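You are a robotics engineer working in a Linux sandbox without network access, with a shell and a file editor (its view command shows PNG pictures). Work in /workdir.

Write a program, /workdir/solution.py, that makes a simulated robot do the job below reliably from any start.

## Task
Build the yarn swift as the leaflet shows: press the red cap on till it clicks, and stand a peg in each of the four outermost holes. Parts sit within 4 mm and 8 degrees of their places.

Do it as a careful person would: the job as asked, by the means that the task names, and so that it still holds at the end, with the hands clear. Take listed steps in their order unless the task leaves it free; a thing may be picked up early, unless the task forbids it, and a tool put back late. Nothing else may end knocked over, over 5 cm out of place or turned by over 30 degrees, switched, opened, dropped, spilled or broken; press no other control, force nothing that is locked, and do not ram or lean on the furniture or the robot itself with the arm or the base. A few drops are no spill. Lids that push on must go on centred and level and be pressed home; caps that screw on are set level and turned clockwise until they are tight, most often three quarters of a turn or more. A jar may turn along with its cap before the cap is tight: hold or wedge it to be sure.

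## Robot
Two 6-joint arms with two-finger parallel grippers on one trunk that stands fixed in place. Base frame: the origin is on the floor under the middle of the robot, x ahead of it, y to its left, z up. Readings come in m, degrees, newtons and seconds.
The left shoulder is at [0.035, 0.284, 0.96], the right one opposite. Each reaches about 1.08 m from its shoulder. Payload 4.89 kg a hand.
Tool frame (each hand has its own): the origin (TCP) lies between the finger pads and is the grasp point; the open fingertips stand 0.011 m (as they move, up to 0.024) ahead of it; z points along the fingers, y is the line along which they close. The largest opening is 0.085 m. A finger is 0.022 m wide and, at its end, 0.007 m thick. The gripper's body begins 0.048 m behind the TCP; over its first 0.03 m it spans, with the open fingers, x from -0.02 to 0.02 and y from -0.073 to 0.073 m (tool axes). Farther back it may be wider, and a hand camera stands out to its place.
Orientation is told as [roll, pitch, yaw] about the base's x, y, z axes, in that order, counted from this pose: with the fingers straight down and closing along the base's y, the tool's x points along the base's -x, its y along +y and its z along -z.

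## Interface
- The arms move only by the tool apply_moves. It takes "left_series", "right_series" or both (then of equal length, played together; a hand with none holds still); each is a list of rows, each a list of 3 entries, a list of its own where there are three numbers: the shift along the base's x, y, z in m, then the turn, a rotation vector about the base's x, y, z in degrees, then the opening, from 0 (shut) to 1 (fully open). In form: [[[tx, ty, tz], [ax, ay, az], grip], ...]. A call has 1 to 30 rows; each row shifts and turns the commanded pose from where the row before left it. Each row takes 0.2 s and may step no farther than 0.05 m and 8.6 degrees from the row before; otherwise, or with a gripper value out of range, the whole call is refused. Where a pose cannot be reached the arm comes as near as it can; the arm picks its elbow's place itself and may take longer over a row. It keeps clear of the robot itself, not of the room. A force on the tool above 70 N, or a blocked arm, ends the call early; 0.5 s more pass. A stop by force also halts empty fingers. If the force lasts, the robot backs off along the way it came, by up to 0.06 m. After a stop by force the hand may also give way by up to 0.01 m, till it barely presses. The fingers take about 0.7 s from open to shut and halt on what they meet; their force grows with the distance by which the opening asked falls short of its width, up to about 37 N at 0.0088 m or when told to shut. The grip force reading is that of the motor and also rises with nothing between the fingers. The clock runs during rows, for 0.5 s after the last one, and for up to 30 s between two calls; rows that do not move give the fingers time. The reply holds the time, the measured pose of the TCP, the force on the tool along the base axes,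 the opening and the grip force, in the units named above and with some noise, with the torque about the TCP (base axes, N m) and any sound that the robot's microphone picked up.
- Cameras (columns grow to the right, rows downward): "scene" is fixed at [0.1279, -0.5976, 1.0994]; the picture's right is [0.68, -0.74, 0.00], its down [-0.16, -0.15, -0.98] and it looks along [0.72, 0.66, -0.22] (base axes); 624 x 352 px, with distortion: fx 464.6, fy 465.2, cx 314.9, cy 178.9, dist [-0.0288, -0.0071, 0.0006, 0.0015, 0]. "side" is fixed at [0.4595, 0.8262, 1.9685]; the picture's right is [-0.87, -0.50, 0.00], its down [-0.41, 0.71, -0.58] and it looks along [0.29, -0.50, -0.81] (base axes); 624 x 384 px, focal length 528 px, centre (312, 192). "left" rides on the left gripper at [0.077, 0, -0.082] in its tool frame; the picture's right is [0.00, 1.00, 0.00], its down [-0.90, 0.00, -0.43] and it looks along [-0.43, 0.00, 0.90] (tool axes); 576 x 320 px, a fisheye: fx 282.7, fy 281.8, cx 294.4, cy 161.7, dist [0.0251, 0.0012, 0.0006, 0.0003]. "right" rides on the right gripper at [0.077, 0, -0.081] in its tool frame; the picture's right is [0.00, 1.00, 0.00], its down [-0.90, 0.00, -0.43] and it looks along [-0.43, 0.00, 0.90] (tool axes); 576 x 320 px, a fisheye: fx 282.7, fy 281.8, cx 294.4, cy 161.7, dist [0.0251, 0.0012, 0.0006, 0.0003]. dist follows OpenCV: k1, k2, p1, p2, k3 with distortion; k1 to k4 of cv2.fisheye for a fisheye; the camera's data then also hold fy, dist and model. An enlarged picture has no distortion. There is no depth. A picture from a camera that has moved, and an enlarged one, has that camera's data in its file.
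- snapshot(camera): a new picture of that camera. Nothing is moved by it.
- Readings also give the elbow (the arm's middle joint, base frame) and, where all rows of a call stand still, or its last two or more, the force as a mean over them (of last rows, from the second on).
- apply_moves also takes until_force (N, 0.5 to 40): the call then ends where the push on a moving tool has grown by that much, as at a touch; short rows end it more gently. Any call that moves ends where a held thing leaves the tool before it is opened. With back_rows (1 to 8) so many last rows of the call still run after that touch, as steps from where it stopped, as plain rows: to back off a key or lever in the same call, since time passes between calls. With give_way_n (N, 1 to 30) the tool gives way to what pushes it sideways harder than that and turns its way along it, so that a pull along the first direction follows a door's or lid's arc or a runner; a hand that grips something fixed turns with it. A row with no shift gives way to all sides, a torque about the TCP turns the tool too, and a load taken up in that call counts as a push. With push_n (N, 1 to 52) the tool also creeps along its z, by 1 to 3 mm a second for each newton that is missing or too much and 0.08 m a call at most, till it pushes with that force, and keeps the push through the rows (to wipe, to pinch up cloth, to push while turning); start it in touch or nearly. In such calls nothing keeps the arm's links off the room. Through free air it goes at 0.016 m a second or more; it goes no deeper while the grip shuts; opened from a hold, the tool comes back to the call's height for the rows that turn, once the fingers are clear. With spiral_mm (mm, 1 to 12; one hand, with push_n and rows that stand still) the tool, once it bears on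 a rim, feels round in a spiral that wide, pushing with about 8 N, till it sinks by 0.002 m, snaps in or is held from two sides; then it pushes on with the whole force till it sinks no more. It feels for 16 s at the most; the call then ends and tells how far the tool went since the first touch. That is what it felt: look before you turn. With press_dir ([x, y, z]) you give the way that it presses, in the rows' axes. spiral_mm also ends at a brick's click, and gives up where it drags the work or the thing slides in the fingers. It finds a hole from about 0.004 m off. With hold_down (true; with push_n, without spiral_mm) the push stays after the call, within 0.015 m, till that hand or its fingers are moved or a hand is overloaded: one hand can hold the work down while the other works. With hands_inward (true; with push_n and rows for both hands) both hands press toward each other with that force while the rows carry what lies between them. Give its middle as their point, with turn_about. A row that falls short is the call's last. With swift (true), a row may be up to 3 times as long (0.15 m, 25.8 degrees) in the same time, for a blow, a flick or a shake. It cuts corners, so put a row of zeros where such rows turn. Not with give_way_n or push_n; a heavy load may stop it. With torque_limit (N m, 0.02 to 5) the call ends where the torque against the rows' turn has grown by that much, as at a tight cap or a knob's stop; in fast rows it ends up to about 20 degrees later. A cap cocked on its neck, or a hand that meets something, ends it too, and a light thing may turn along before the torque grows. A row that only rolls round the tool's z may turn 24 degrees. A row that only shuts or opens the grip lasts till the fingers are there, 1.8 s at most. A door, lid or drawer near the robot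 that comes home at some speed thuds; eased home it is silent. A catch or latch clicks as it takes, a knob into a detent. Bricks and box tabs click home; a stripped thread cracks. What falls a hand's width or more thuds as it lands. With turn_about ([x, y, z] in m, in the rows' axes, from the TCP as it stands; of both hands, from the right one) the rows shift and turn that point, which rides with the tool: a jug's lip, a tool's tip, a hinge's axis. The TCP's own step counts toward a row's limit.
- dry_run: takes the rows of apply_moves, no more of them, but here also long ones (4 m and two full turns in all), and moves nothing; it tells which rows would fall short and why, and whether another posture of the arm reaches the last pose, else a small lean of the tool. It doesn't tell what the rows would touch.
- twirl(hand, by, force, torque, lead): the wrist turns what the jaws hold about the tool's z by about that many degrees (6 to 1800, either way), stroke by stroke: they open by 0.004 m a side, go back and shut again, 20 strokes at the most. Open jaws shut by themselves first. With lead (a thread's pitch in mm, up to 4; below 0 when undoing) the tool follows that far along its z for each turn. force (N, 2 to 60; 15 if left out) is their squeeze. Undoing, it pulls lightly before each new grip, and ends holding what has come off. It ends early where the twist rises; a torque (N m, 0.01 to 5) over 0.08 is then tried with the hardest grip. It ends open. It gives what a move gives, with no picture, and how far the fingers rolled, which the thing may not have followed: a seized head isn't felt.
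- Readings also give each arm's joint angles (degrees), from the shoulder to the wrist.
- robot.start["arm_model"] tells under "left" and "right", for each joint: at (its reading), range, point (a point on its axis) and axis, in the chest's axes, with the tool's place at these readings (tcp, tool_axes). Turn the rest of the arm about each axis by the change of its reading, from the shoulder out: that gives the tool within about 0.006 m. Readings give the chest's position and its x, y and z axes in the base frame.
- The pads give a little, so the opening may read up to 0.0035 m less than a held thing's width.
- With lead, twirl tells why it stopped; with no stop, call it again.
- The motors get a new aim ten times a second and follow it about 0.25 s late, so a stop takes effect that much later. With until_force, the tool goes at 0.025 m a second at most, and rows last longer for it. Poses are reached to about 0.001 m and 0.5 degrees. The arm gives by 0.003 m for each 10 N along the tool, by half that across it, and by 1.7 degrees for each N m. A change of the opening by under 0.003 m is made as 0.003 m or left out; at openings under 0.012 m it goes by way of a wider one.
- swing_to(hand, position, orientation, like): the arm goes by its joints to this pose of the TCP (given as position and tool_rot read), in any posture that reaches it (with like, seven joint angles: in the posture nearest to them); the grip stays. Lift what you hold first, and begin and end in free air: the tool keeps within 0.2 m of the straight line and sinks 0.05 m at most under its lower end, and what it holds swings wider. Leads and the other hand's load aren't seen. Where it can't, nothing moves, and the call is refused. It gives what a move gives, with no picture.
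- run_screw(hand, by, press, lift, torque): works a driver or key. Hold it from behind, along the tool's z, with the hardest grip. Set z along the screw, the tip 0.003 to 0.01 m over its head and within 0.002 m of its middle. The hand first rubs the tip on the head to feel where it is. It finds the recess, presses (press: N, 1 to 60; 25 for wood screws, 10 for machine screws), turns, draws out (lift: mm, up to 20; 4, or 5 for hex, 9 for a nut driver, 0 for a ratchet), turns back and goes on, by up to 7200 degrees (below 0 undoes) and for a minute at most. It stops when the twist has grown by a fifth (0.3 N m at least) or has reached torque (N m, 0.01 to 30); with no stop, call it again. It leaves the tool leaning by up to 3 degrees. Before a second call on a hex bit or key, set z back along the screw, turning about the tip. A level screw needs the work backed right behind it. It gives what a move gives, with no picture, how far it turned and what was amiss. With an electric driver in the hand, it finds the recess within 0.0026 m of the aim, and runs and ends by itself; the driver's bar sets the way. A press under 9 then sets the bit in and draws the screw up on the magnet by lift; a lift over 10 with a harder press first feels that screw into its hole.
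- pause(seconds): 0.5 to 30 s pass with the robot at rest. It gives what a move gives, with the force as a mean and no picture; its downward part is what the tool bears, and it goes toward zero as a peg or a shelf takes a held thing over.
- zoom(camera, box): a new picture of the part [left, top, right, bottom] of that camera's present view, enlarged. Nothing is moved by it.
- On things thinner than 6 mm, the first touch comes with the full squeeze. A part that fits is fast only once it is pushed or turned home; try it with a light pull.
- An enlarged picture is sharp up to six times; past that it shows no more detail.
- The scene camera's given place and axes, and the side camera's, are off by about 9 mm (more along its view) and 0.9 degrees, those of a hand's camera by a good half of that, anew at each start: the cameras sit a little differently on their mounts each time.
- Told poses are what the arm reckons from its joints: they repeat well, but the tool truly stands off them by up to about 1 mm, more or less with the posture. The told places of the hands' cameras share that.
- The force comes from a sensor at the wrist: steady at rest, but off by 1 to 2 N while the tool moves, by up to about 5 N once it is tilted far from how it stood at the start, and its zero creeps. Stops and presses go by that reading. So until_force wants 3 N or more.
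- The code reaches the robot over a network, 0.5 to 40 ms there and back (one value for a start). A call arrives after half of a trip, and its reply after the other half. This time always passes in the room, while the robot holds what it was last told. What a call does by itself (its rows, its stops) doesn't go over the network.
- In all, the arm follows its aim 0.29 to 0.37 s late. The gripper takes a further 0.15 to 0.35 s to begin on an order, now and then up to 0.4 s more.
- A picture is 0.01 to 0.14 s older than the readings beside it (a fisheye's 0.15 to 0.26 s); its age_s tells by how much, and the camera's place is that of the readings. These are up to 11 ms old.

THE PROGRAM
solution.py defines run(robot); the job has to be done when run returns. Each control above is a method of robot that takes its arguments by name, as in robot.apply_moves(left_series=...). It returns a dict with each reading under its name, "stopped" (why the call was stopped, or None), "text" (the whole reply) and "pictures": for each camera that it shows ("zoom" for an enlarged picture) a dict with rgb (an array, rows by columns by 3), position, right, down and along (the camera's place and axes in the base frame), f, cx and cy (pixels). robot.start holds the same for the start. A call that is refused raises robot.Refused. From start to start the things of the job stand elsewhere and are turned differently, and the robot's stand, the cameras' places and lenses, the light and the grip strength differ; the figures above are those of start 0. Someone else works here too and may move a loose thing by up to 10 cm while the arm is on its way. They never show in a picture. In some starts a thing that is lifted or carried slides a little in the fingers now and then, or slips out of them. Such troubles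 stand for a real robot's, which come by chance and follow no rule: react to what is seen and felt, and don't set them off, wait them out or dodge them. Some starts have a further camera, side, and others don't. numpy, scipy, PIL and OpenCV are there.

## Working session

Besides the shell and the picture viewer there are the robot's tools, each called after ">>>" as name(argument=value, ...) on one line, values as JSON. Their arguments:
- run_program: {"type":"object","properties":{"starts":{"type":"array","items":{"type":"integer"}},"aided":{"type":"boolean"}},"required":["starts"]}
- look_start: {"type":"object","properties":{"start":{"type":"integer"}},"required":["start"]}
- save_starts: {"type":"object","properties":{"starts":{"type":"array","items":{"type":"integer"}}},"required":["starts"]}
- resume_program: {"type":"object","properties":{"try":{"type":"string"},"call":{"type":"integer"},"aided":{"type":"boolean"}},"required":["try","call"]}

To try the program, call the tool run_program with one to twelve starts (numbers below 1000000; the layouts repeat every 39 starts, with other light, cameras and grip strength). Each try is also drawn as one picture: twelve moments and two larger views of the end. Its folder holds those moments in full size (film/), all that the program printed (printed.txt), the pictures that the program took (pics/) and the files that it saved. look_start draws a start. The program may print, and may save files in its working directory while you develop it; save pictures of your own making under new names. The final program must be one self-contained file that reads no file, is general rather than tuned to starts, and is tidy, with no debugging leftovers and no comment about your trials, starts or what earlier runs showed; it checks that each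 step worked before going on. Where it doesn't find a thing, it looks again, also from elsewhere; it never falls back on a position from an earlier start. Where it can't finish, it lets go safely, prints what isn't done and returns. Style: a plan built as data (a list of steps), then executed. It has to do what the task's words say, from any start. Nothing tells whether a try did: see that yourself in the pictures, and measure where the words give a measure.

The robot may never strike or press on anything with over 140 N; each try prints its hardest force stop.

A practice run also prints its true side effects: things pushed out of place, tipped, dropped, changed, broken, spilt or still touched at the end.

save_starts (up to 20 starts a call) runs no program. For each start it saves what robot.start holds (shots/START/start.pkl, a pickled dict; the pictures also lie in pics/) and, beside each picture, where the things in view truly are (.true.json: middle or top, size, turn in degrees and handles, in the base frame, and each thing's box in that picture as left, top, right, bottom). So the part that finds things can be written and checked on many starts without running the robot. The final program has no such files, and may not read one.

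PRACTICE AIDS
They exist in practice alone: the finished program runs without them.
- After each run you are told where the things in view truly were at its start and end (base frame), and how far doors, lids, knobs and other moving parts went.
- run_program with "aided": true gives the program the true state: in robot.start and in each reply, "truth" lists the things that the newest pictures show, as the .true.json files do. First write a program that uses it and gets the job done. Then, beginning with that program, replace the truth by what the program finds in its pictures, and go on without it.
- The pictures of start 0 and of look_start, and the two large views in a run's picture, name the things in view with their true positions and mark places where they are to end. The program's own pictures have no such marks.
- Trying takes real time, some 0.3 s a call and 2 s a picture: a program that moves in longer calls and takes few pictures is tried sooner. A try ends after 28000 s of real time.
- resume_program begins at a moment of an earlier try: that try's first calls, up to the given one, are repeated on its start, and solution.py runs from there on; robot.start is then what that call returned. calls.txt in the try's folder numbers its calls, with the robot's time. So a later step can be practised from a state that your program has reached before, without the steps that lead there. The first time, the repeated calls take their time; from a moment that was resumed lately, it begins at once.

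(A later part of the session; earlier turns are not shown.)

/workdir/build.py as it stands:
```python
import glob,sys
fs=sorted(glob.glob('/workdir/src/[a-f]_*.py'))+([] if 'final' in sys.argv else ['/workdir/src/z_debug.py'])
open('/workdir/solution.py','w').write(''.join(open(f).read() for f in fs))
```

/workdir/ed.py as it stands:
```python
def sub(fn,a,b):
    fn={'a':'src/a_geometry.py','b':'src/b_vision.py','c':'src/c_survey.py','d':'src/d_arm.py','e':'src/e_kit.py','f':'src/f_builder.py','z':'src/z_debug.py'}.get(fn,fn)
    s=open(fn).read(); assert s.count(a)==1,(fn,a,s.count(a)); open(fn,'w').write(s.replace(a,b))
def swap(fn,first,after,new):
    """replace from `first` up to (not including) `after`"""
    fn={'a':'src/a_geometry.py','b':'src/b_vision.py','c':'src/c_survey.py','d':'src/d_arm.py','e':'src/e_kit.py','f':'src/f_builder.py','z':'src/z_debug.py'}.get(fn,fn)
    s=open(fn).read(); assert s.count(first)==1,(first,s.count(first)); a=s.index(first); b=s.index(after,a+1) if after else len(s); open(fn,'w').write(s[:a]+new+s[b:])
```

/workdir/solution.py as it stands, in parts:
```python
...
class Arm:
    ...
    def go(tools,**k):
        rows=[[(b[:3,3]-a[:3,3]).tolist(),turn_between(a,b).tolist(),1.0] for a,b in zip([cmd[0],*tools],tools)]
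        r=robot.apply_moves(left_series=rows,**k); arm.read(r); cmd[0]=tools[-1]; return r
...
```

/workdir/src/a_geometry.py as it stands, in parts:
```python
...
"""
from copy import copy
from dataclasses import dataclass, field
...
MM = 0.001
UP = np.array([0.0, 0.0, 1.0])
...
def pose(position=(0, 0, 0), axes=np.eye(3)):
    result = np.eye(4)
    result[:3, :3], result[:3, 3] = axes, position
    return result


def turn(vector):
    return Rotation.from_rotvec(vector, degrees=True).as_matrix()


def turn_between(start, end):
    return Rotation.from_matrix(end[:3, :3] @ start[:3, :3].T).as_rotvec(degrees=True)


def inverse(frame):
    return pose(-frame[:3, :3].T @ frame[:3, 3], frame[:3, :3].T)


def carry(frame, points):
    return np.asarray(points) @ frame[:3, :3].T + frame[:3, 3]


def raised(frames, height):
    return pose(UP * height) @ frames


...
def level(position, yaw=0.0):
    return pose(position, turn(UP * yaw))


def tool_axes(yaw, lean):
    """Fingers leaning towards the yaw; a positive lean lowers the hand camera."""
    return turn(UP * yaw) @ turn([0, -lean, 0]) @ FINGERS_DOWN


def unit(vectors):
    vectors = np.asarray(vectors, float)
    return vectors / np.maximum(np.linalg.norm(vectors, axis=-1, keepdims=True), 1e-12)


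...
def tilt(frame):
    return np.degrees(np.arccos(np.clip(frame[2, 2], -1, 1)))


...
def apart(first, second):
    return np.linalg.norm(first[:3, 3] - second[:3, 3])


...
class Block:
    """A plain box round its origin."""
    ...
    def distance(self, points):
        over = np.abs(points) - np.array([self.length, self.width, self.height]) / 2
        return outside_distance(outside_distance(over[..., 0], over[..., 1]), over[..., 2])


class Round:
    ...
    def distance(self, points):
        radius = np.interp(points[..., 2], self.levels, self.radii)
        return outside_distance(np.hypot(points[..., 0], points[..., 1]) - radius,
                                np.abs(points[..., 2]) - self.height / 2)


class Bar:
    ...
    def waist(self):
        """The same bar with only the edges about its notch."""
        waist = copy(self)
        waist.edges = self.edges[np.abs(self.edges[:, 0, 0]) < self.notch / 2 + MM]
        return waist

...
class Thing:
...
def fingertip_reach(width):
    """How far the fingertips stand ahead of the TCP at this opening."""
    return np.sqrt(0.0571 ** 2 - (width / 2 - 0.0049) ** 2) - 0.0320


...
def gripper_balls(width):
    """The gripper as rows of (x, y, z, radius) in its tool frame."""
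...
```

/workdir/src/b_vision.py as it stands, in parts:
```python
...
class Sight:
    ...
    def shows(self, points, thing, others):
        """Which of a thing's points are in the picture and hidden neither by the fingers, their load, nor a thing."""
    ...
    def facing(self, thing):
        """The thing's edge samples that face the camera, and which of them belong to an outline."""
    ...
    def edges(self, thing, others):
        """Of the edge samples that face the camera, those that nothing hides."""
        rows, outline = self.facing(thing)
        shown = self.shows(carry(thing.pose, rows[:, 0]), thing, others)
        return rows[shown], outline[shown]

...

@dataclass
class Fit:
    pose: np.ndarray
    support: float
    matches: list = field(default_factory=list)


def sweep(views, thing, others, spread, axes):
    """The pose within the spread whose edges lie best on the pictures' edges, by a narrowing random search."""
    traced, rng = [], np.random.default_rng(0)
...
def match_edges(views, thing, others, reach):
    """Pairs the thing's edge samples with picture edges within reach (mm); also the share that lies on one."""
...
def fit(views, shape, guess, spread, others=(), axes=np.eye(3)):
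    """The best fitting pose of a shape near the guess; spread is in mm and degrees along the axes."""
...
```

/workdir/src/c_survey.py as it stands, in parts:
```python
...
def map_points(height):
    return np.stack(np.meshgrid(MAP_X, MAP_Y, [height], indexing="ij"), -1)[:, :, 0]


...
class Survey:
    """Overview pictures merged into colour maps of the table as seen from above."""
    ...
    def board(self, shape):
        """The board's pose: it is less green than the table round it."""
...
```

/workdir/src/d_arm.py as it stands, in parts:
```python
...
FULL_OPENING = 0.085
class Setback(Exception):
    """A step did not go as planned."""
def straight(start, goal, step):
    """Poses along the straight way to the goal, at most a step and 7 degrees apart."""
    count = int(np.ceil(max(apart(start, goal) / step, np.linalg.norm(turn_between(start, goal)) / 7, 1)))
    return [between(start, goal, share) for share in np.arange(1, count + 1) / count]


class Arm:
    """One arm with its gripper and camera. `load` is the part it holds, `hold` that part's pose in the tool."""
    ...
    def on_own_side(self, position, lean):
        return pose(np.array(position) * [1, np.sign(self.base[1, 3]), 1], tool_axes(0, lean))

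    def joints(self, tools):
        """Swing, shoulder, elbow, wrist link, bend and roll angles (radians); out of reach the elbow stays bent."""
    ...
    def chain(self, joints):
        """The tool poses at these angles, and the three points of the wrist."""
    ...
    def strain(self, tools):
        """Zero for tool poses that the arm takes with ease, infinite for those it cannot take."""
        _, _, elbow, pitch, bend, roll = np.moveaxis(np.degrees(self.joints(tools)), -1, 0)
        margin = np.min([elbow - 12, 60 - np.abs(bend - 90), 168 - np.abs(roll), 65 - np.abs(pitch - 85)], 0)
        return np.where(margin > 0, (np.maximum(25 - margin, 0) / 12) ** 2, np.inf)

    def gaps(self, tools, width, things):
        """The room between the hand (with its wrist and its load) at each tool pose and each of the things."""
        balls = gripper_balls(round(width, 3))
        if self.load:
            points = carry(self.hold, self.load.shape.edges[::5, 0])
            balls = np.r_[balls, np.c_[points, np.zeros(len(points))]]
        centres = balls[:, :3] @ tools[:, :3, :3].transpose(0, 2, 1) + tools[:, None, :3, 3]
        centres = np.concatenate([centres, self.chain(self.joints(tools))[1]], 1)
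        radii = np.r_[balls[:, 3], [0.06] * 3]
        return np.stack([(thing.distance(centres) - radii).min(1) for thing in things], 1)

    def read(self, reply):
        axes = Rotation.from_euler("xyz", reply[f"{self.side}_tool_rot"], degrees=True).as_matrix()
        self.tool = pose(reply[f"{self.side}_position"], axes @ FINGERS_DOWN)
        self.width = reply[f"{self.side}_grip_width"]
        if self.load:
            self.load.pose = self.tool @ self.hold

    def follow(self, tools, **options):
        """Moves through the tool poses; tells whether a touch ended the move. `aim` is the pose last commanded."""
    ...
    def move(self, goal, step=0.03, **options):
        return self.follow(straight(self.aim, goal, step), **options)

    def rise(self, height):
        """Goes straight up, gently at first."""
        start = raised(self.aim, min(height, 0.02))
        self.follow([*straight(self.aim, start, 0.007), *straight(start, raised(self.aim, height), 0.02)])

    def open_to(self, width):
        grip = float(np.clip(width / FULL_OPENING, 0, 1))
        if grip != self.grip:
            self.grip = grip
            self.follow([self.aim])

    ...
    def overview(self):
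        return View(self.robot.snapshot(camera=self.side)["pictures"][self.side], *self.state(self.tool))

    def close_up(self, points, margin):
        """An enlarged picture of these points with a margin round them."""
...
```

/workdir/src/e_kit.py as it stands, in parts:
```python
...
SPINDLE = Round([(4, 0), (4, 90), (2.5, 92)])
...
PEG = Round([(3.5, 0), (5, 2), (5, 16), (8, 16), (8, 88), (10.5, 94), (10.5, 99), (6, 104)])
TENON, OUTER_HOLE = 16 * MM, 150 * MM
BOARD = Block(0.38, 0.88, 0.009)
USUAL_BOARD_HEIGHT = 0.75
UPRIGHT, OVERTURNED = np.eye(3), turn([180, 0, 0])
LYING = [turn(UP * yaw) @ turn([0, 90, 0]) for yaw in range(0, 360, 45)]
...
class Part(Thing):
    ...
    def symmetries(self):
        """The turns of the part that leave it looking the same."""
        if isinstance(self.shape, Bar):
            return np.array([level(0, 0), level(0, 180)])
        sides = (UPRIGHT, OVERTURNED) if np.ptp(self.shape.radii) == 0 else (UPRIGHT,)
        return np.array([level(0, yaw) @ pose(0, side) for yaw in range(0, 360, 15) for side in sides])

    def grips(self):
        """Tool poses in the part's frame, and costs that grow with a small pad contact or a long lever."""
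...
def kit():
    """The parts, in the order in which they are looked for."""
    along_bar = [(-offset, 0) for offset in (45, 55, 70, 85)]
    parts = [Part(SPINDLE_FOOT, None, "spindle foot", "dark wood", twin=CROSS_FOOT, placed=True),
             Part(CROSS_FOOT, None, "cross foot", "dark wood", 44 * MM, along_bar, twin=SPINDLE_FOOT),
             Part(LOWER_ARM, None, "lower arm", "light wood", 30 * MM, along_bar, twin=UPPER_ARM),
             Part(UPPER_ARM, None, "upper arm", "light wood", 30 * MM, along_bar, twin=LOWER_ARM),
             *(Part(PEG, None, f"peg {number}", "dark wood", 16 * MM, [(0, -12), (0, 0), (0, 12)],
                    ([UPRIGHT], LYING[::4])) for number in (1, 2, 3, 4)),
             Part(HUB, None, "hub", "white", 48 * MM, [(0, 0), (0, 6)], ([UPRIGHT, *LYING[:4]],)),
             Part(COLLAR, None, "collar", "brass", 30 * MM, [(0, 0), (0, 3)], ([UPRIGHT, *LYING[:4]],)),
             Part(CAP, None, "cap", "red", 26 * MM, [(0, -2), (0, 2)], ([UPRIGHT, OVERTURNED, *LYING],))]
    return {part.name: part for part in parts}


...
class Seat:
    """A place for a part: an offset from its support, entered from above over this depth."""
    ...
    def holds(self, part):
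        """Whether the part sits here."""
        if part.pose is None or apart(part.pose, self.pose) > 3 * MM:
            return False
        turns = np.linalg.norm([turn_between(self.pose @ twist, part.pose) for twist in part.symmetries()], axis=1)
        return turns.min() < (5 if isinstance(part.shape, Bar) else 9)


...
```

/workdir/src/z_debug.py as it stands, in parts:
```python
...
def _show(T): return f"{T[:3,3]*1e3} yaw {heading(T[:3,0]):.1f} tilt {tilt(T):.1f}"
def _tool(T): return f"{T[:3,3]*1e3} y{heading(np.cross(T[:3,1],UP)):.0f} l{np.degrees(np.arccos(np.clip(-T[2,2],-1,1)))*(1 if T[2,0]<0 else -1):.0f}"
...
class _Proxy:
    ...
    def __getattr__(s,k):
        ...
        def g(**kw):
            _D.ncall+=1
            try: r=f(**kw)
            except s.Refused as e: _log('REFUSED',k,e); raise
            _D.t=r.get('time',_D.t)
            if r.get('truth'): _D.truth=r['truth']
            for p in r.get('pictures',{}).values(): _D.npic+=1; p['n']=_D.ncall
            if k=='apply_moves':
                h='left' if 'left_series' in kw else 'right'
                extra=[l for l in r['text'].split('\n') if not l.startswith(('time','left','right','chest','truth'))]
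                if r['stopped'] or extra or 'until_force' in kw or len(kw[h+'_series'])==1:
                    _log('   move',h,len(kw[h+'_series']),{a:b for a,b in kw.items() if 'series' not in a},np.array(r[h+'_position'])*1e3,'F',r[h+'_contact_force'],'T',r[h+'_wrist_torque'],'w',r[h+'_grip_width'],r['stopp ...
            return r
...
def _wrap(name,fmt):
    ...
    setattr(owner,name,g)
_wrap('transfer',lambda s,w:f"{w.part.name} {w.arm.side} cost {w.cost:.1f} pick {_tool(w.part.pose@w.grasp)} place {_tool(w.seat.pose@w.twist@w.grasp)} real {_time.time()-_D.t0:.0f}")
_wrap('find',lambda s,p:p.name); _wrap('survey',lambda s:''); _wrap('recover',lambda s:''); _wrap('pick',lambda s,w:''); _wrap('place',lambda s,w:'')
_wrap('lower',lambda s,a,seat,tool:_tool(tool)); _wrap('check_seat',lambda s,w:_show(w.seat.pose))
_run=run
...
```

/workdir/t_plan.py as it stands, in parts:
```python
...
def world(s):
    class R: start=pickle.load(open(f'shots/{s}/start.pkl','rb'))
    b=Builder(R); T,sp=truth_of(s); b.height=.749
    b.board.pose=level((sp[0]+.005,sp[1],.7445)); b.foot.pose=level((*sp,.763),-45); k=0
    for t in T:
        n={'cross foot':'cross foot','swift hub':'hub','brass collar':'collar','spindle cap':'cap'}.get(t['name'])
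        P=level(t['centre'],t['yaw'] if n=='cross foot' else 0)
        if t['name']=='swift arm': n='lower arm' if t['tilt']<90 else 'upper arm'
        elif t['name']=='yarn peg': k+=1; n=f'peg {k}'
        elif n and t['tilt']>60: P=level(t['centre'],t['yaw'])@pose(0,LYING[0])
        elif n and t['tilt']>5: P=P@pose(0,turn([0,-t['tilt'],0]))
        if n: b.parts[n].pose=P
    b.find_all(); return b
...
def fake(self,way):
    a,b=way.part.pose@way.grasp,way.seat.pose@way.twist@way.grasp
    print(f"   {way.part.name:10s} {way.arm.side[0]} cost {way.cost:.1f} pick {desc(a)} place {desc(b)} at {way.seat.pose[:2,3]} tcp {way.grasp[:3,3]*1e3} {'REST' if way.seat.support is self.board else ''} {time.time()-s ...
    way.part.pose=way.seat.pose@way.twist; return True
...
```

```bash
cd /workdir; python3 - <<'E'
from ed import *
sub('d','''    def gaps(self, tools, width, things):
        """The room between the hand (with its wrist and its load) at each tool pose and each of the things."""
        balls = gripper_balls(round(width, 3))
        if self.load:
''','''    def gaps(self, tools, things, width=None):
        """The room between each thing and the hand at each tool pose: as it is now, or empty at the given width."""
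        balls = gripper_balls(round(width or self.width, 3))
        if self.load and not width:
''')
sub('d','''    def read(self, reply):''','''    def route(self, goal, height, direct):
        """Tool poses up to the height, across and down to the goal, by the joints or with the TCP going straight."""
        corners = np.array([self.aim, *(raised(end, max(0, height - end[2, 3])) for end in (self.aim, goal)), goal])
        legs = []
        for ends in zip(corners, corners[1:]):
            start, end = self.joints(np.array(ends))
            legs.append(self.chain(np.linspace(start, end, 2 + int(np.abs(end - start).sum() / 0.03)))[0])
            if direct:
                legs[-1][:, :3, 3] = np.linspace(ends[0][:3, 3], ends[1][:3, 3], len(legs[-1]))
        return np.concatenate(legs)

    def read(self, reply):''')
swap('e','''@dataclass
class Way:''',None,'''@dataclass
class Way:
    """How a part is taken to a seat; the grasp is the tool's pose in the part's frame."""
    cost: float = np.inf
    arm: Arm = None
    part: Part = None
    seat: Seat = None
    grasp: np.ndarray = None
''')
E
cat > src/f_builder.py <<'E'


# ---------------------------------------------------------------- looking

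SURE = 0.6          # the share of a part's edges that has to show for it to count as seen
PLAIN = 0.75        # the same for a close look at a part in the open
SURVEY_POSITIONS = ((0.64, 0.08, 1.03), (0.79, 0.22, 1.03), (0.64, 0.38, 1.03))


class Bench:
    """The robot at the table: what is known to stand where, safe travel, and looking."""

    def __init__(self, robot):
        self.arms = [Arm(robot, side) for side in ("left", "right")]
        self.parts = kit()
        self.foot = self.parts["spindle foot"]
        self.board, self.fixtures, self.overviews, self.maps = Thing(BOARD), [], [], None
        self.height = USUAL_BOARD_HEIGHT

    def others(self, *but):
        """The things that are known to stand on the board."""
        but += tuple(arm.load for arm in self.arms)
        things = (*self.parts.values(), *self.fixtures)
        return [thing for thing in things if thing.pose is not None and thing not in but]

    def obstacles(self, *but):
        """The known things, the board and table, the leaflet behind them, and room for what is not found yet."""
        if self.board.pose is None:
            return [Thing(Block(3, 3, 0.22), level(UP * self.height))]
        things = [*self.others(*but), self.board,
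                  Thing(Block(3, 3, 0.1), self.board.pose @ level((0, 0, -0.05 - BOARD.height / 2))),
                  Thing(Block(0.2, 3, 3), self.board.pose @ level((BOARD.length / 2 + 0.13, 0, 0)))]
        if any(part.pose is None for part in self.parts.values()):
            things.append(Thing(Block(3, 3, 0.21), level(UP * self.height)))
        return things

    def put(self, part, frame):
        """Notes a part's pose; what is built on the spindle foot goes along with it."""
        if part is self.foot and part.pose is not None:
            for rider in self.others(part, *self.fixtures):
                if rider.placed:
                    rider.pose = frame @ inverse(part.pose) @ rider.pose
        part.pose = frame

    def lose(self, part):
        part.pose, part.placed, self.maps = None, False, None

    def travel(self, arm, goal):
        """Goes to the goal, over an arch just high enough to clear everything, with the other arm out of the way."""
        for other in self.arms:
            if other is not arm and goal is not arm.home and apart(other.tool, other.home) > 0.02:
                self.travel(other, other.home)
        heights = np.arange(min(arm.aim[2, 3], goal[2, 3]), 1.2, 0.015)
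        for room, height, direct in product((0.028, 0.012), heights, (True, False)):
            path = arm.route(goal, height, direct)
            if direct and not np.all(np.isfinite(arm.strain(path))):
                continue
            gaps = arm.gaps(path, self.obstacles()).min(1)
            near_ends = [gaps[end] + 0.3 * np.linalg.norm((path - path[end])[:, :2, 3], axis=1) for end in (0, -1)]
            if np.all(gaps > np.minimum(np.minimum(*near_ends), room) - 3 * MM):
                break
        else:
            raise Setback("there is no free way for the hand")
        stops, step = [arm.aim], 0.03 if arm.load else 0.04
        for before, after in zip(path, path[1:]):
            if len(straight(stops[-1], after, step)) > 1:
                stops += straight(stops[-1], before, step)
        arm.follow([*stops[1:], *straight(stops[-1], goal, step), goal, goal])
        if apart(arm.tool, goal) > 0.01:
            raise Setback("the hand did not get where it was sent")

    def viewpoint(self, arm, thing, earlier):
        """The cost and tool pose from which the thing shows best, and from another side than in the earlier views."""
        focus, tools = thing.pose[:3, 3], []
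        for yaw, lean, aside in product(range(-100, 101, 20), (0, 12, 24, 36), (-0.1, 0, 0.1) if arm.load else (0,)):
            axes = tool_axes(yaw, lean)
            tools.append(pose(focus - axes @ carry(arm.camera, (aside, 0, 0.24 + thing.shape.length / 4)), axes))
        tools = np.array(tools)
        costs = arm.strain(tools) + 0.3 * np.abs(arm.joints(tools) - arm.joints(arm.tool)).sum(1)
        costs[arm.gaps(tools, self.obstacles()).min(1) < 0.018] = np.inf
        for index in np.flatnonzero(np.isfinite(costs)):
            sight = arm.sight(tools[index])
            points = carry(thing.pose, sight.facing(thing)[0][:, 0])
            costs[index] += 6 * np.mean(~sight.shows(points[::1 + len(points) // 40], thing, self.others(thing)))
            for view in earlier:
                likeness = unit(view.eye - focus) @ unit(sight.eye - focus)
                costs[index] += 14 * max(0, likeness - 0.7)
        return costs.min(), tools[costs.argmin()]

    def look(self, arm, thing, count, earlier=()):
        """Close-ups of the thing from different sides."""
        views = list(earlier)
        for _ in range(count):
            cost, tool = self.viewpoint(arm, thing, views)
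            if not np.isfinite(cost):
                raise Setback("there is no place from which to look")
            self.travel(arm, tool)
            views.append(arm.close_up(thing.outline(), 0.018))
        return views

    def nearest_arm(self, thing):
        return min(self.arms, key=lambda arm: apart(arm.base, thing.pose))

    def survey(self):
        self.overviews = []
        for arm in sorted(self.arms, key=lambda arm: -apart(arm.tool, arm.home)):
            for position in SURVEY_POSITIONS:
                self.travel(arm, arm.on_own_side(position, 5))
                arm.open_to(FULL_OPENING)
                self.overviews.append(arm.overview())
        self.maps = Survey(self.overviews, self.height)
        if self.board.pose is None:
            self.board.pose = self.maps.board(BOARD)

    def leads(self, part):
        """Places where the maps show the part's colour and outline, the likeliest first; each a list of poses."""
        points = map_points(self.height + 0.015)
        beyond = self.board.distance(points)
        weights = np.select([beyond < 0.03, beyond < 0.07], [1, 0.5], 0)
        for other in self.others(part, *self.fixtures):
            weights *= other.distance(points) > 6 * MM
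        spots = [(*spot, group) for group in part.stances for spot in self.maps.spots(part, group[0], weights)]
        return [[spot @ self.standing(part, stance) for stance in group]
                for _, spot, group in sorted(spots, key=lambda spot: -spot[0])]

    def standing(self, part, stance):
        """The pose of a part that rests at the origin in this stance."""
        return pose(-UP * np.min(part.shape.edges[:, 0] @ stance[2]), stance)

    def recognise(self, part, guesses, views):
        """The part's pose if the views show it near one of the guesses."""
        spread = (9, 6, 5, 1.5, 1.5, 2.5) if isinstance(part.shape, Bar) else (7, 7, 7, 9, 9, 0.1)
        others = self.others(part)
        best = max((fit(views, part.shape, guess, spread, others, guess[:3, :3]) for guess in guesses),
                   key=lambda candidate: candidate.support)
        if best.support < SURE:
            return None
        if part.twin:
            own, twin = (match_edges(views, Thing(shape.waist(), best.pose), others, 0.4)[1]
                         for shape in (part.shape, part.twin))
            return best.pose if own > twin else None
        axis = best.pose[:3, 2]
        across = unit(np.cross(axis, (1, 0, 0) if abs(axis[2]) > 0.7 else UP))
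        return pose(best.pose[:3, 3], np.stack([np.cross(across, axis), across, axis], 1))

    def find(self, part):
        """Finds a part by the latest maps, else by new ones."""
        for _ in range(2):
            if not self.maps:
                self.survey()
            for guesses in self.leads(part)[:3]:
                thing = Thing(part.shape, guesses[0])
                views = self.look(self.nearest_arm(thing), thing, 2)
                for candidate in self.parts.values():
                    if candidate.pose is None and candidate.colour == part.colour and candidate.span == part.span:
                        candidate.pose = self.recognise(candidate, guesses, views)
                        if candidate.pose is not None:
                            break
                if part.pose is not None:
                    return
            self.maps = None
        raise Setback(f"the {part.name} is not to be found")

    def find_lost(self):
        for part in self.parts.values():
            if part.pose is None:
                self.find(part)

    def calibrate(self):
        """Finds the spindle foot and corrects both hand cameras, and the board's height, on it."""
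        for guesses in self.leads(self.foot)[:4]:
            thing = Thing(self.foot.shape, guesses[0])
            views = self.look(self.arms[1], thing, 1)
            thing.pose = self.recognise(self.foot, guesses, views)
            if thing.pose is not None:
                break
        else:
            self.survey()
            raise Setback("the spindle foot is not to be found")
        for arm, earlier in ((self.arms[1], views), (self.arms[0], [])):
            views = self.look(arm, thing, 4 - len(earlier), earlier)
            if calibrate(views + [view for view in self.overviews if view.mount is arm.mount], thing, []) < SURE:
                raise Setback("the views of the spindle foot do not agree")
        self.foot.pose = thing.pose
        self.height = thing.pose[2, 3] - self.foot.shape.height / 2
        self.maps = Survey(self.overviews, self.height)
        self.board.pose = self.maps.board(BOARD)

    def find_all(self):
        """Finds the loose parts, and notes the rack under the pegs and the rails under the arms."""
        self.find_lost()
        pegs = [part.pose[:2, 3] for part in self.parts.values() if part.shape is PEG and tilt(part.pose) < 10]
        self.fixtures = [Thing(Block(0.032, 0.05, 0.018), pose((*peg, self.height + 0.009), self.board.pose[:3, :3]))
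                         for peg in pegs]
        self.fixtures += [Thing(Block(0.26, 0.08, 0.01), raised(self.parts[name].pose, -0.0145))
                          for name in ("lower arm", "upper arm")]

    def refit(self, part, views, spread, needed=SURE):
        """Corrects a part's pose by the views; tells whether they showed it."""
        found = fit(views, part.shape, part.pose, spread, self.others(part), part.pose[:3, :3])
        if found.support > needed:
            self.put(part, found.pose)
        return found.support > needed

    def measure_swift(self, arm):
        """Measures the spindle foot, and the arms that can spin on it, with this arm's camera."""
        views = self.look(arm, self.foot, 2)
        if not self.refit(self.foot, views, (4, 4, 1, 0.15, 0.15, 2)):
            raise Setback("the spindle foot is not where it was")
        for part in (self.parts["lower arm"], self.parts["upper arm"]):
            if part.placed and not self.refit(part, views, (0.7, 0.7, 0.7, 0.3, 0.3, 3)):
                raise Setback(f"the {part.name} is not where it was")


# ---------------------------------------------------------------- handling

HOVER = 15 * MM     # how far a held part stays over its seat's entry while it is looked at
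SPARE = 14 * MM     # how much wider than a part the fingers open
TOUCH = 5           # newtons
NUDGE = 8           # newtons
PRESS = 32          # newtons
DOWN = [0, 0, -1]


class Builder(Bench):
    """Takes parts to their seats."""

    def posture_costs(self, arm, part, frame, tools, lift):
        """Costs of tool poses at a part that has this pose, as far as they don't depend on other things."""
        tips = np.array([(x, y * (part.span / 2 + 7 * MM), fingertip_reach(part.span))
                         for x in (-0.011, 0.011) for y in (-1, 1)])
        lowest = (tools[..., 2, :3] @ tips.T).min(-1) + tools[..., 2, 3]
        lean = np.degrees(np.arccos(np.clip(-tools[..., 2, 2], -1, 1)))
        usable = (lean < 61) & (np.abs(tools[..., 2, 1]) < 0.45)
        usable &= lowest > Thing(part.shape, frame).outline()[:, 2].min() + 2.5 * MM
        costs = np.full(lean.shape, np.inf)
        costs[usable] = (np.maximum(arm.strain(tools[usable]), arm.strain(raised(tools[usable], lift)))
                         + (lean[usable] / 45) ** 2 + (arm.joints(tools[usable])[:, 5] / 2) ** 2)
        return costs

    def roomiest(self, arm, part, frame, tools, costs):
        """Of the tool poses at a part, the cheapest once the room round the hand is counted: its cost and index."""
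        things, costs, usable = [Thing(part.shape, frame), *self.obstacles(part)], costs.copy(), np.isfinite(costs)
        gaps = arm.gaps(tools[usable], things, part.span + SPARE) / MM
        costs[usable] += np.where(gaps.min(1) > 2.5, np.sum((np.maximum(9 - gaps[:, 1:], 0) / 6) ** 2, 1), np.inf)
        for index in np.argsort(costs)[:np.isfinite(costs).sum()]:
            way_up = np.array([raised(tools[index], height) for height in np.arange(0.015, 0.08, 0.015)])
            if arm.gaps(way_up, things, part.span + SPARE).min() > 2.5 * MM:
                return costs[index], index
        return np.inf, 0

    def best_way(self, part, start, seat):
        """The best hand and grasp that serve both at the start pose and at the seat."""
        (grips, grip_costs), turns, best = part.grips(), part.symmetries(), Way()
        ends = [(frame, frame @ turns @ grips[:, None], self.lift_for(part, frame)) for frame in (start, seat.pose)]
        for arm in self.arms:
            costs = [self.posture_costs(arm, part, *end) for end in ends]
            bounds = grip_costs + sum(cost.min(1) for cost in costs)
            for index in np.argsort(bounds):
                if bounds[index] >= best.cost - 1:
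                    break
                (taking, first), (leaving, _) = (self.roomiest(arm, part, frame, tools[index], cost[index])
                                                 for (frame, tools, _), cost in zip(ends, costs))
                if grip_costs[index] + taking + leaving < best.cost:
                    best = Way(grip_costs[index] + taking + leaving, arm, part, seat, turns[first] @ grips[index])
        return best

    def best_twist(self, arm, seat):
        """The harmless turn of the held part in the seat that suits the arm best, or None if none will do."""
        part, turns = arm.load, arm.load.symmetries()
        tools = seat.pose @ turns @ inverse(arm.hold)
        costs = self.posture_costs(arm, part, seat.pose, tools, self.lift_for(part, seat.pose))
        cost, index = self.roomiest(arm, part, seat.pose, tools, costs)
        return turns[index] if np.isfinite(cost) else None

    def lift_for(self, part, frame):
        """How far the hand has to rise from a grasp to be clear of the part, or the part to be off the spindle."""
        outline = Thing(part.shape, frame).outline()[:, 2]
        if np.linalg.norm((frame - self.foot.pose)[:2, 3]) < 0.01:
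            return max(self.foot.pose[2, 3] + SPINDLE.height - outline.min() + HOVER, 0.05)
        return max(outline.max() - frame[2, 3] + 0.03, 0.05)

    def free_holes(self):
        """The outermost holes without a peg, those farthest from the loose pegs first."""
        pegs = [part for part in self.others(*self.fixtures) if part.shape is PEG]
        holes = [Seat(arm, level((end * OUTER_HOLE, 0, (arm.shape.height + PEG.height) / 2 - TENON)), TENON)
                 for arm in (self.parts["lower arm"], self.parts["upper arm"]) for end in (1, -1)]
        holes = [hole for hole in holes if all(apart(hole.pose, peg.pose) > 0.02 for peg in pegs if peg.placed)]
        return sorted(holes, key=lambda hole: -hole.pose[0, 3] - 0.5 * hole.pose[1, 3])

    def rests(self, part):
        """Seats where a part can be put down to be gripped anew: free holes, and roomy places on the board."""
        seats, others = [], self.others(part)
        if isinstance(part.shape, Bar):
            stances = [turn(UP * yaw) for yaw in (0, 90)]
        elif part.shape is PEG:
            stances = LYING[::2]
            seats = [hole for hole in self.free_holes()[::-1] if all(apart(hole.pose, o.pose) > 0.02 for o in others)]
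        else:
            stances = [UPRIGHT, *LYING[::2]]
        places = [(x, y, BOARD.height / 2) for x in np.arange(-0.15, 0.1, 0.025) for y in np.arange(-0.4, 0.41, 0.025)]
        for stance in stances:
            frames = np.array([level(place) @ self.standing(part, stance) for place in places])
            points = np.array([carry(frame, part.shape.edges[::20, 0]) for frame in frames])
            on_board = np.all(np.abs(points[..., :2]) < np.array([BOARD.length, BOARD.width]) / 2, (1, 2))
            room = np.min([thing.distance(carry(self.board.pose, points)).min(1) for thing in others], 0)
            merit = np.where(on_board & (room > 0.015), np.minimum(room, 0.08), -np.inf)
            merit -= 0.1 * np.linalg.norm(frames[:, :2, 3] - (-0.1, 0), axis=1)
            if np.isfinite(merit.max()):
                seats.append(Seat(self.board, frames[merit.argmax()]))
        return seats

    def pick(self, way):
        arm, part = way.arm, way.part
        lift = self.lift_for(part, part.pose)
        arm.open_to(part.span + SPARE)
        self.travel(arm, raised(part.pose @ way.grasp, lift))
        spread = (3, 3, 0.7, 0.5, 0.5, 1.5) if isinstance(part.shape, Bar) else (2, 2, 1, 1.5, 1.5, 0.1)
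        if not self.refit(part, [arm.close_up(part.outline(), 0.012)], spread, PLAIN):
            self.lose(part)
            raise Setback(f"the {part.name} is not where it was")
        tool = part.pose @ way.grasp
        above = raised(tool, lift - 0.01)
        touched = arm.follow(straight(arm.aim, above, 0.005) + straight(above, tool, 0.005), until_force=TOUCH + 1)
        if touched and apart(arm.tool, tool) > 2 * MM:
            self.lose(part)
            raise Setback(f"the fingers met something on their way to the {part.name}")
        arm.open_to(0)
        if abs(arm.width - part.span + MM) > 3.5 * MM:
            self.lose(part)
            raise Setback(f"the fingers did not close on the {part.name}")
        arm.load, arm.hold, part.placed = part, inverse(way.grasp), False
        arm.rise(lift)

    def check_hold(self, arm, seat):
        """Measures how the part lies in the fingers and, in the same picture, where its support is."""
        part, sight = arm.load, arm.sight(arm.tool)
        entry = seat.pose[:3, 3] + UP * (seat.depth - part.shape.height / 2 - 0.015)
        points = np.r_[carry(part.pose, sight.edges(part, [])[0][:, 0]), [entry]]
        views = [arm.close_up(points[np.linalg.norm(points - sight.eye, axis=1) > 0.075], 0.012)]
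        firm, slid = (fit(views, part.shape, part.pose, spread, self.others(), arm.tool[:3, :3])
                      for spread in ((0.8, 0.5, 0.8, 0.3, 1, 0.3), (6, 0.7, 6, 1, 8, 1)))
        found = slid if slid.support > firm.support + 0.06 else firm
        if found.support < SURE:
            raise Setback(f"the {part.name} is not to be made out in the fingers")
        part.pose, arm.hold = found.pose, inverse(arm.tool) @ found.pose
        if seat.support is not self.board:
            self.refit(seat.support, views, (0.7, 0.7, 0.3, 0.05, 0.05, 0.15))

    def lower(self, arm, seat, tool):
        """Lowers the held part into its seat, feeling round wherever it catches; tells whether it got there."""
        def left():
            return arm.tool[2, 3] - tool[2, 3]

        if arm.move(raised(tool, seat.depth + 4 * MM), 0.003, until_force=TOUCH):
            return False
        for _ in range(5):
            before, path = left(), [arm.aim]
            while (height := path[-1][2, 3] - tool[2, 3]) > -MM:
                path.append(raised(path[-1], -5 * MM if 0.036 < height < seat.depth - 5 * MM else -1.5 * MM))
            arm.follow(path[1:], until_force=TOUCH)
            if left() < 2 * MM or seat.support is self.board:
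                break
            arm.follow([arm.aim], push_n=PRESS if seat.clicks else NUDGE, spiral_mm=3, press_dir=DOWN)
            if left() < 2 * MM or left() > before - 1.5 * MM:
                break
        return left() < (6 if seat.support is self.board else 2) * MM

    def place(self, arm, seat):
        """Takes the held part over the seat, measures it in the fingers, lowers it and lets go."""
        part, hover = arm.load, seat.depth + HOVER + (0.03 if seat.support is self.board else 0)
        for attempt in range(4):
            if attempt and seat.support is not self.board:
                self.measure_swift(arm)
            for _ in range(3):
                twist = self.best_twist(arm, seat)
                if twist is None:
                    raise Setback(f"the {part.name} lies badly in the fingers")
                self.travel(arm, raised(seat.pose @ twist @ inverse(arm.hold), hover))
                before = part.pose
                self.check_hold(arm, seat)
                if apart(before, part.pose) < 3 * MM and np.linalg.norm(turn_between(before, part.pose)) < 3:
                    break
            tool = seat.pose @ twist @ inverse(arm.hold)
            if self.lower(arm, seat, tool):
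                return self.let_go(arm)
            arm.rise(tool[2, 3] + hover - arm.aim[2, 3])
        raise Setback(f"the {part.name} does not go into its seat")

    def let_go(self, arm):
        part, arm.load = arm.load, None
        arm.open_to(part.span + SPARE)
        arm.rise(min(self.lift_for(part, part.pose), 0.08))

    def check_seat(self, arm, part, seat):
        """Looks at the part that was just put down; tells whether it sits in its seat."""
        spread = (1.5, 1.5, 1.5, 0.5, 0.5, 1.5) if isinstance(part.shape, Bar) else (1.5, 1.5, 1.5, 1.5, 1.5, 0.1)
        arm.follow([arm.aim] * 2)
        if self.refit(part, [arm.close_up(part.outline(), 0.012)], spread) and seat.holds(part):
            return True
        part.pose = self.recognise(part, [part.pose], self.look(arm, part, 2))
        if part.pose is None:
            self.lose(part)
        return seat.holds(part)

    def transfer(self, way):
        if way.seat.support is not self.board:
            self.measure_swift(way.arm)
        self.pick(way)
        self.place(way.arm, way.seat)
        return self.check_seat(way.arm, way.part, way.seat)

    def bring(self, candidates, seat):
        """Takes the handiest of the candidates to the seat, by way of a rest if no one grasp serves."""
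        for _ in range(4):
            self.find_lost()
            for part in candidates:
                if seat.holds(part):
                    part.placed = True
                    return
            way = min((self.best_way(part, part.pose, seat) for part in candidates), key=lambda way: way.cost)
            if way.arm is None:
                way = self.detour(candidates, seat)
            if self.transfer(way) and way.seat is seat:
                way.part.placed = True
                return
        raise Setback("the part does not stay in its seat")

    def detour(self, candidates, seat):
        """The way to a rest from which the seat can be reached, failing that to any rest."""
        fallback = None
        for part in candidates:
            for rest in self.rests(part):
                way = self.best_way(part, part.pose, rest)
                if way.arm and not rest.holds(part):
                    if self.best_way(part, rest.pose, seat).arm:
                        return way
                    fallback = fallback or way
        if not fallback:
            raise Setback(f"there is no way to grip the {candidates[0].name}")
        return fallback

    def stack(self, name, height, yaw=0, mate=None, clicks=False):
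        """Slides a part down the spindle until its middle is this many mm over the spindle foot's."""
        part = self.parts[name]
        depth = SPINDLE.height - height * MM + part.shape.height / 2
        self.bring([part], Seat(self.foot, level(UP * height * MM, yaw), depth, self.parts.get(mate), clicks))

    def stand_peg(self):
        loose = [part for part in self.parts.values() if part.shape is PEG and not part.placed]
        self.bring(loose, self.free_holes()[0])

    def park(self):
        for arm in self.arms:
            self.travel(arm, arm.home)

    def put_down(self, arm):
        """Sets the held part down by touch: on a free place if the hand can get to one, else where it is."""
        part = arm.load
        for rest in self.rests(part):
            twist = self.best_twist(arm, rest)
            if rest.support is self.board and twist is not None:
                with suppress(Setback):
                    self.travel(arm, raised(rest.pose @ twist @ inverse(arm.hold), 0.04))
                    break
        with suppress(Setback):
            arm.move(raised(arm.aim, self.height - part.outline()[:, 2].min() - 0.01), 0.002, until_force=TOUCH)

    def recover(self):
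        """After a setback: leaves both hands empty and clear of the table."""
        for arm in self.arms:
            if arm.load:
                if arm.width > arm.load.span - 6 * MM:
                    self.put_down(arm)
                self.lose(arm.load)
                arm.load = None
            with suppress(Setback):
                if arm.grip == 0:
                    arm.open_to(arm.width + SPARE)
                if arm.tool[2, 3] < self.height + 0.2:
                    arm.rise(0.06)


# ---------------------------------------------------------------- the plan

@dataclass
class Step:
    aim: str
    action: object
    details: dict = field(default_factory=dict)


PLAN = [
    Step("look over the table", Builder.survey),
    Step("measure the spindle foot", Builder.calibrate),
    Step("find the loose parts", Builder.find_all),
    Step("slot the cross foot into the spindle foot", Builder.stack, dict(name="cross foot", height=0, yaw=90)),
    Step("slide the hub on", Builder.stack, dict(name="hub", height=29)),
    Step("lay the first arm on, notch up", Builder.stack, dict(name="lower arm", height=53)),
    Step("slot the second arm into it", Builder.stack, dict(name="upper arm", height=53, yaw=90, mate="lower arm")),
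    Step("slide the collar on", Builder.stack, dict(name="collar", height=70)),
    Step("press the cap on till it clicks", Builder.stack, dict(name="cap", height=89.5, clicks=True)),
    *(Step(f"stand the {which} peg", Builder.stand_peg) for which in ("first", "second", "third", "fourth")),
    Step("take the hands away", Builder.park),
]
TRIES = 3


def run(robot):
    builder = Builder(robot)
    for index, step in enumerate(PLAN):
        for _ in range(TRIES):
            try:
                step.action(builder, **step.details)
                break
            except (Setback, robot.Refused) as setback:
                print(f"{step.aim}: {setback}")
                builder.recover()
        else:
            builder.park()
            print("Not done: " + "; ".join(left.aim for left in PLAN[index:-1]))
            return
    print("The yarn swift is built.")
E
python3 - <<'E'
from ed import *
sub('a','from copy import copy','from contextlib import suppress\nfrom copy import copy')
sub('z',''' place {_tool(w.seat.pose@w.twist@w.grasp)} real''',''' seat {w.seat.pose[:3,3]*1e3} real''')
sub('z',"""_wrap('place',lambda s,w:'')""","""_wrap('place',lambda s,a,w:''); _wrap('put_down',lambda s,a:'')""")
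sub('z',"""lambda s,w:_show(w.seat.pose))""","""lambda s,a,p,seat:_show(seat.pose))""")
sub('z',"""r[h+'_grip_width'],r['stopped'],extra)""","""r[h+'_grip_width'],[e.replace('the force on the tool changed by as much as was asked; the commanded pose now lies on the row\\'s line, as far along as the tool got','TOUCH') for e in extra])""")
sub('t_plan.py',"""    a,b=way.part.pose@way.grasp,way.seat.pose@way.twist@way.grasp
""","""    way.arm.load,way.arm.hold=way.part,inverse(way.grasp); way.twist=self.best_twist(way.arm,way.seat); way.arm.load=None
    a,b=way.part.pose@way.grasp,way.seat.pose@way.twist@way.grasp
    near=min((Thing(way.part.shape,way.seat.pose).distance(o.outline()).min(),o.name) for o in self.others(way.part,*self.fixtures) if not o.placed) if not all(o.placed for o in self.others(way.part,*self.fixtures)) else (1,)
    if near[0]<0.02: print('      NEAR',near)
""")
E
python3 build.py; timeout 500 python3 t_plan.py 1 2 | cut -c1-130
```

```text
1 [0.83 0.04]
   cross foot l cost 4.2 pick y-14 l10 place y45 l10 at [0.83 0.04] tcp [47.51 -0.   14.26]  0.3s
   hub        l cost 2.7 pick y-15 l25 place y-15 l10 at [0.83 0.04] tcp [-2.32  0.62 13.6 ]  0.3s
   lower arm  l cost 4.6 pick y0 l-0 place y-45 l-0 at [0.83 0.04] tcp [-45.    0.   18.2]  0.2s
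   upper arm  l cost 4.9 pick y0 l-0 place y45 l-0 at [0.83 0.04] tcp [-45.    0.   18.2]  0.2s
   collar     r cost 4.5 pick y15 l10 place y45 l10 at [0.83 0.04] tcp [-3.05 -0.82 20.92]  0.2s
   cap        r cost 3.6 pick y-15 l10 place y15 l10 at [0.83 0.04] tcp [-3.44  0.92 18.21]  0.1s
   peg 1      l cost 1.9 pick y-30 l30 place y-15 l30 at [0.94 0.15] tcp [-3.9   2.25  7.81]  2.7s
   peg 4      r cost 1.9 pick y15 l30 place y15 l30 at [ 0.94 -0.06] tcp [-4.35 -1.17  7.81]  2.1s
   peg 3      r cost 1.9 pick y15 l30 place y30 l30 at [0.73 0.15] tcp [-4.35 -1.17  7.81]  0.9s
   peg 2      l cost 2.1 pick y-45 l30 place y-30 l30 at [ 0.73 -0.06] tcp [-3.19  3.19  7.81]  0.2s
2 [0.83 0.1 ]
   cross foot l cost 4.2 pick y27 l10 place y45 l10 at [0.83 0.1 ] tcp [-47.51   0.    14.26]  0.2s
   hub        l cost 2.5 pick y-30 l10 place y-15 l10 at [0.83 0.1 ] tcp [-2.08  1.2  13.6 ]  0.2s
   lower arm  l cost 4.6 pick y0 l-0 place y-45 l-0 at [0.83 0.1 ] tcp [-45.    0.   18.2]  0.1s
   upper arm  l cost 4.8 pick y0 l-0 place y45 l-0 at [0.83 0.1 ] tcp [-45.    0.   18.2]  0.1s
   collar     r cost 4.9 pick y-15 l15 place y45 l15 at [0.83 0.1 ] tcp [-5.55  1.49 21.44]  0.1s
   cap        r cost 7.8 pick y137 l-40 place y0 l50 at [0.83 0.1 ] tcp [-15.72   0.    15.19]  0.1s
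   peg 1      l cost 1.9 pick y-30 l30 place y-0 l30 at [0.94 0.2 ] tcp [-3.9   2.25  7.81]  1.8s
   peg 2      l cost 1.9 pick y-30 l30 place y-15 l30 at [ 0.94 -0.01] tcp [-3.9   2.25  7.81]  1.2s
   peg 4      r cost 1.9 pick y15 l30 place y30 l30 at [0.73 0.2 ] tcp [-4.35 -1.17  7.81]  1.1s
   peg 3      l cost 2.1 pick y-45 l30 place y-30 l30 at [ 0.73 -0.01] tcp [-3.19  3.19  7.81]  0.1s
```

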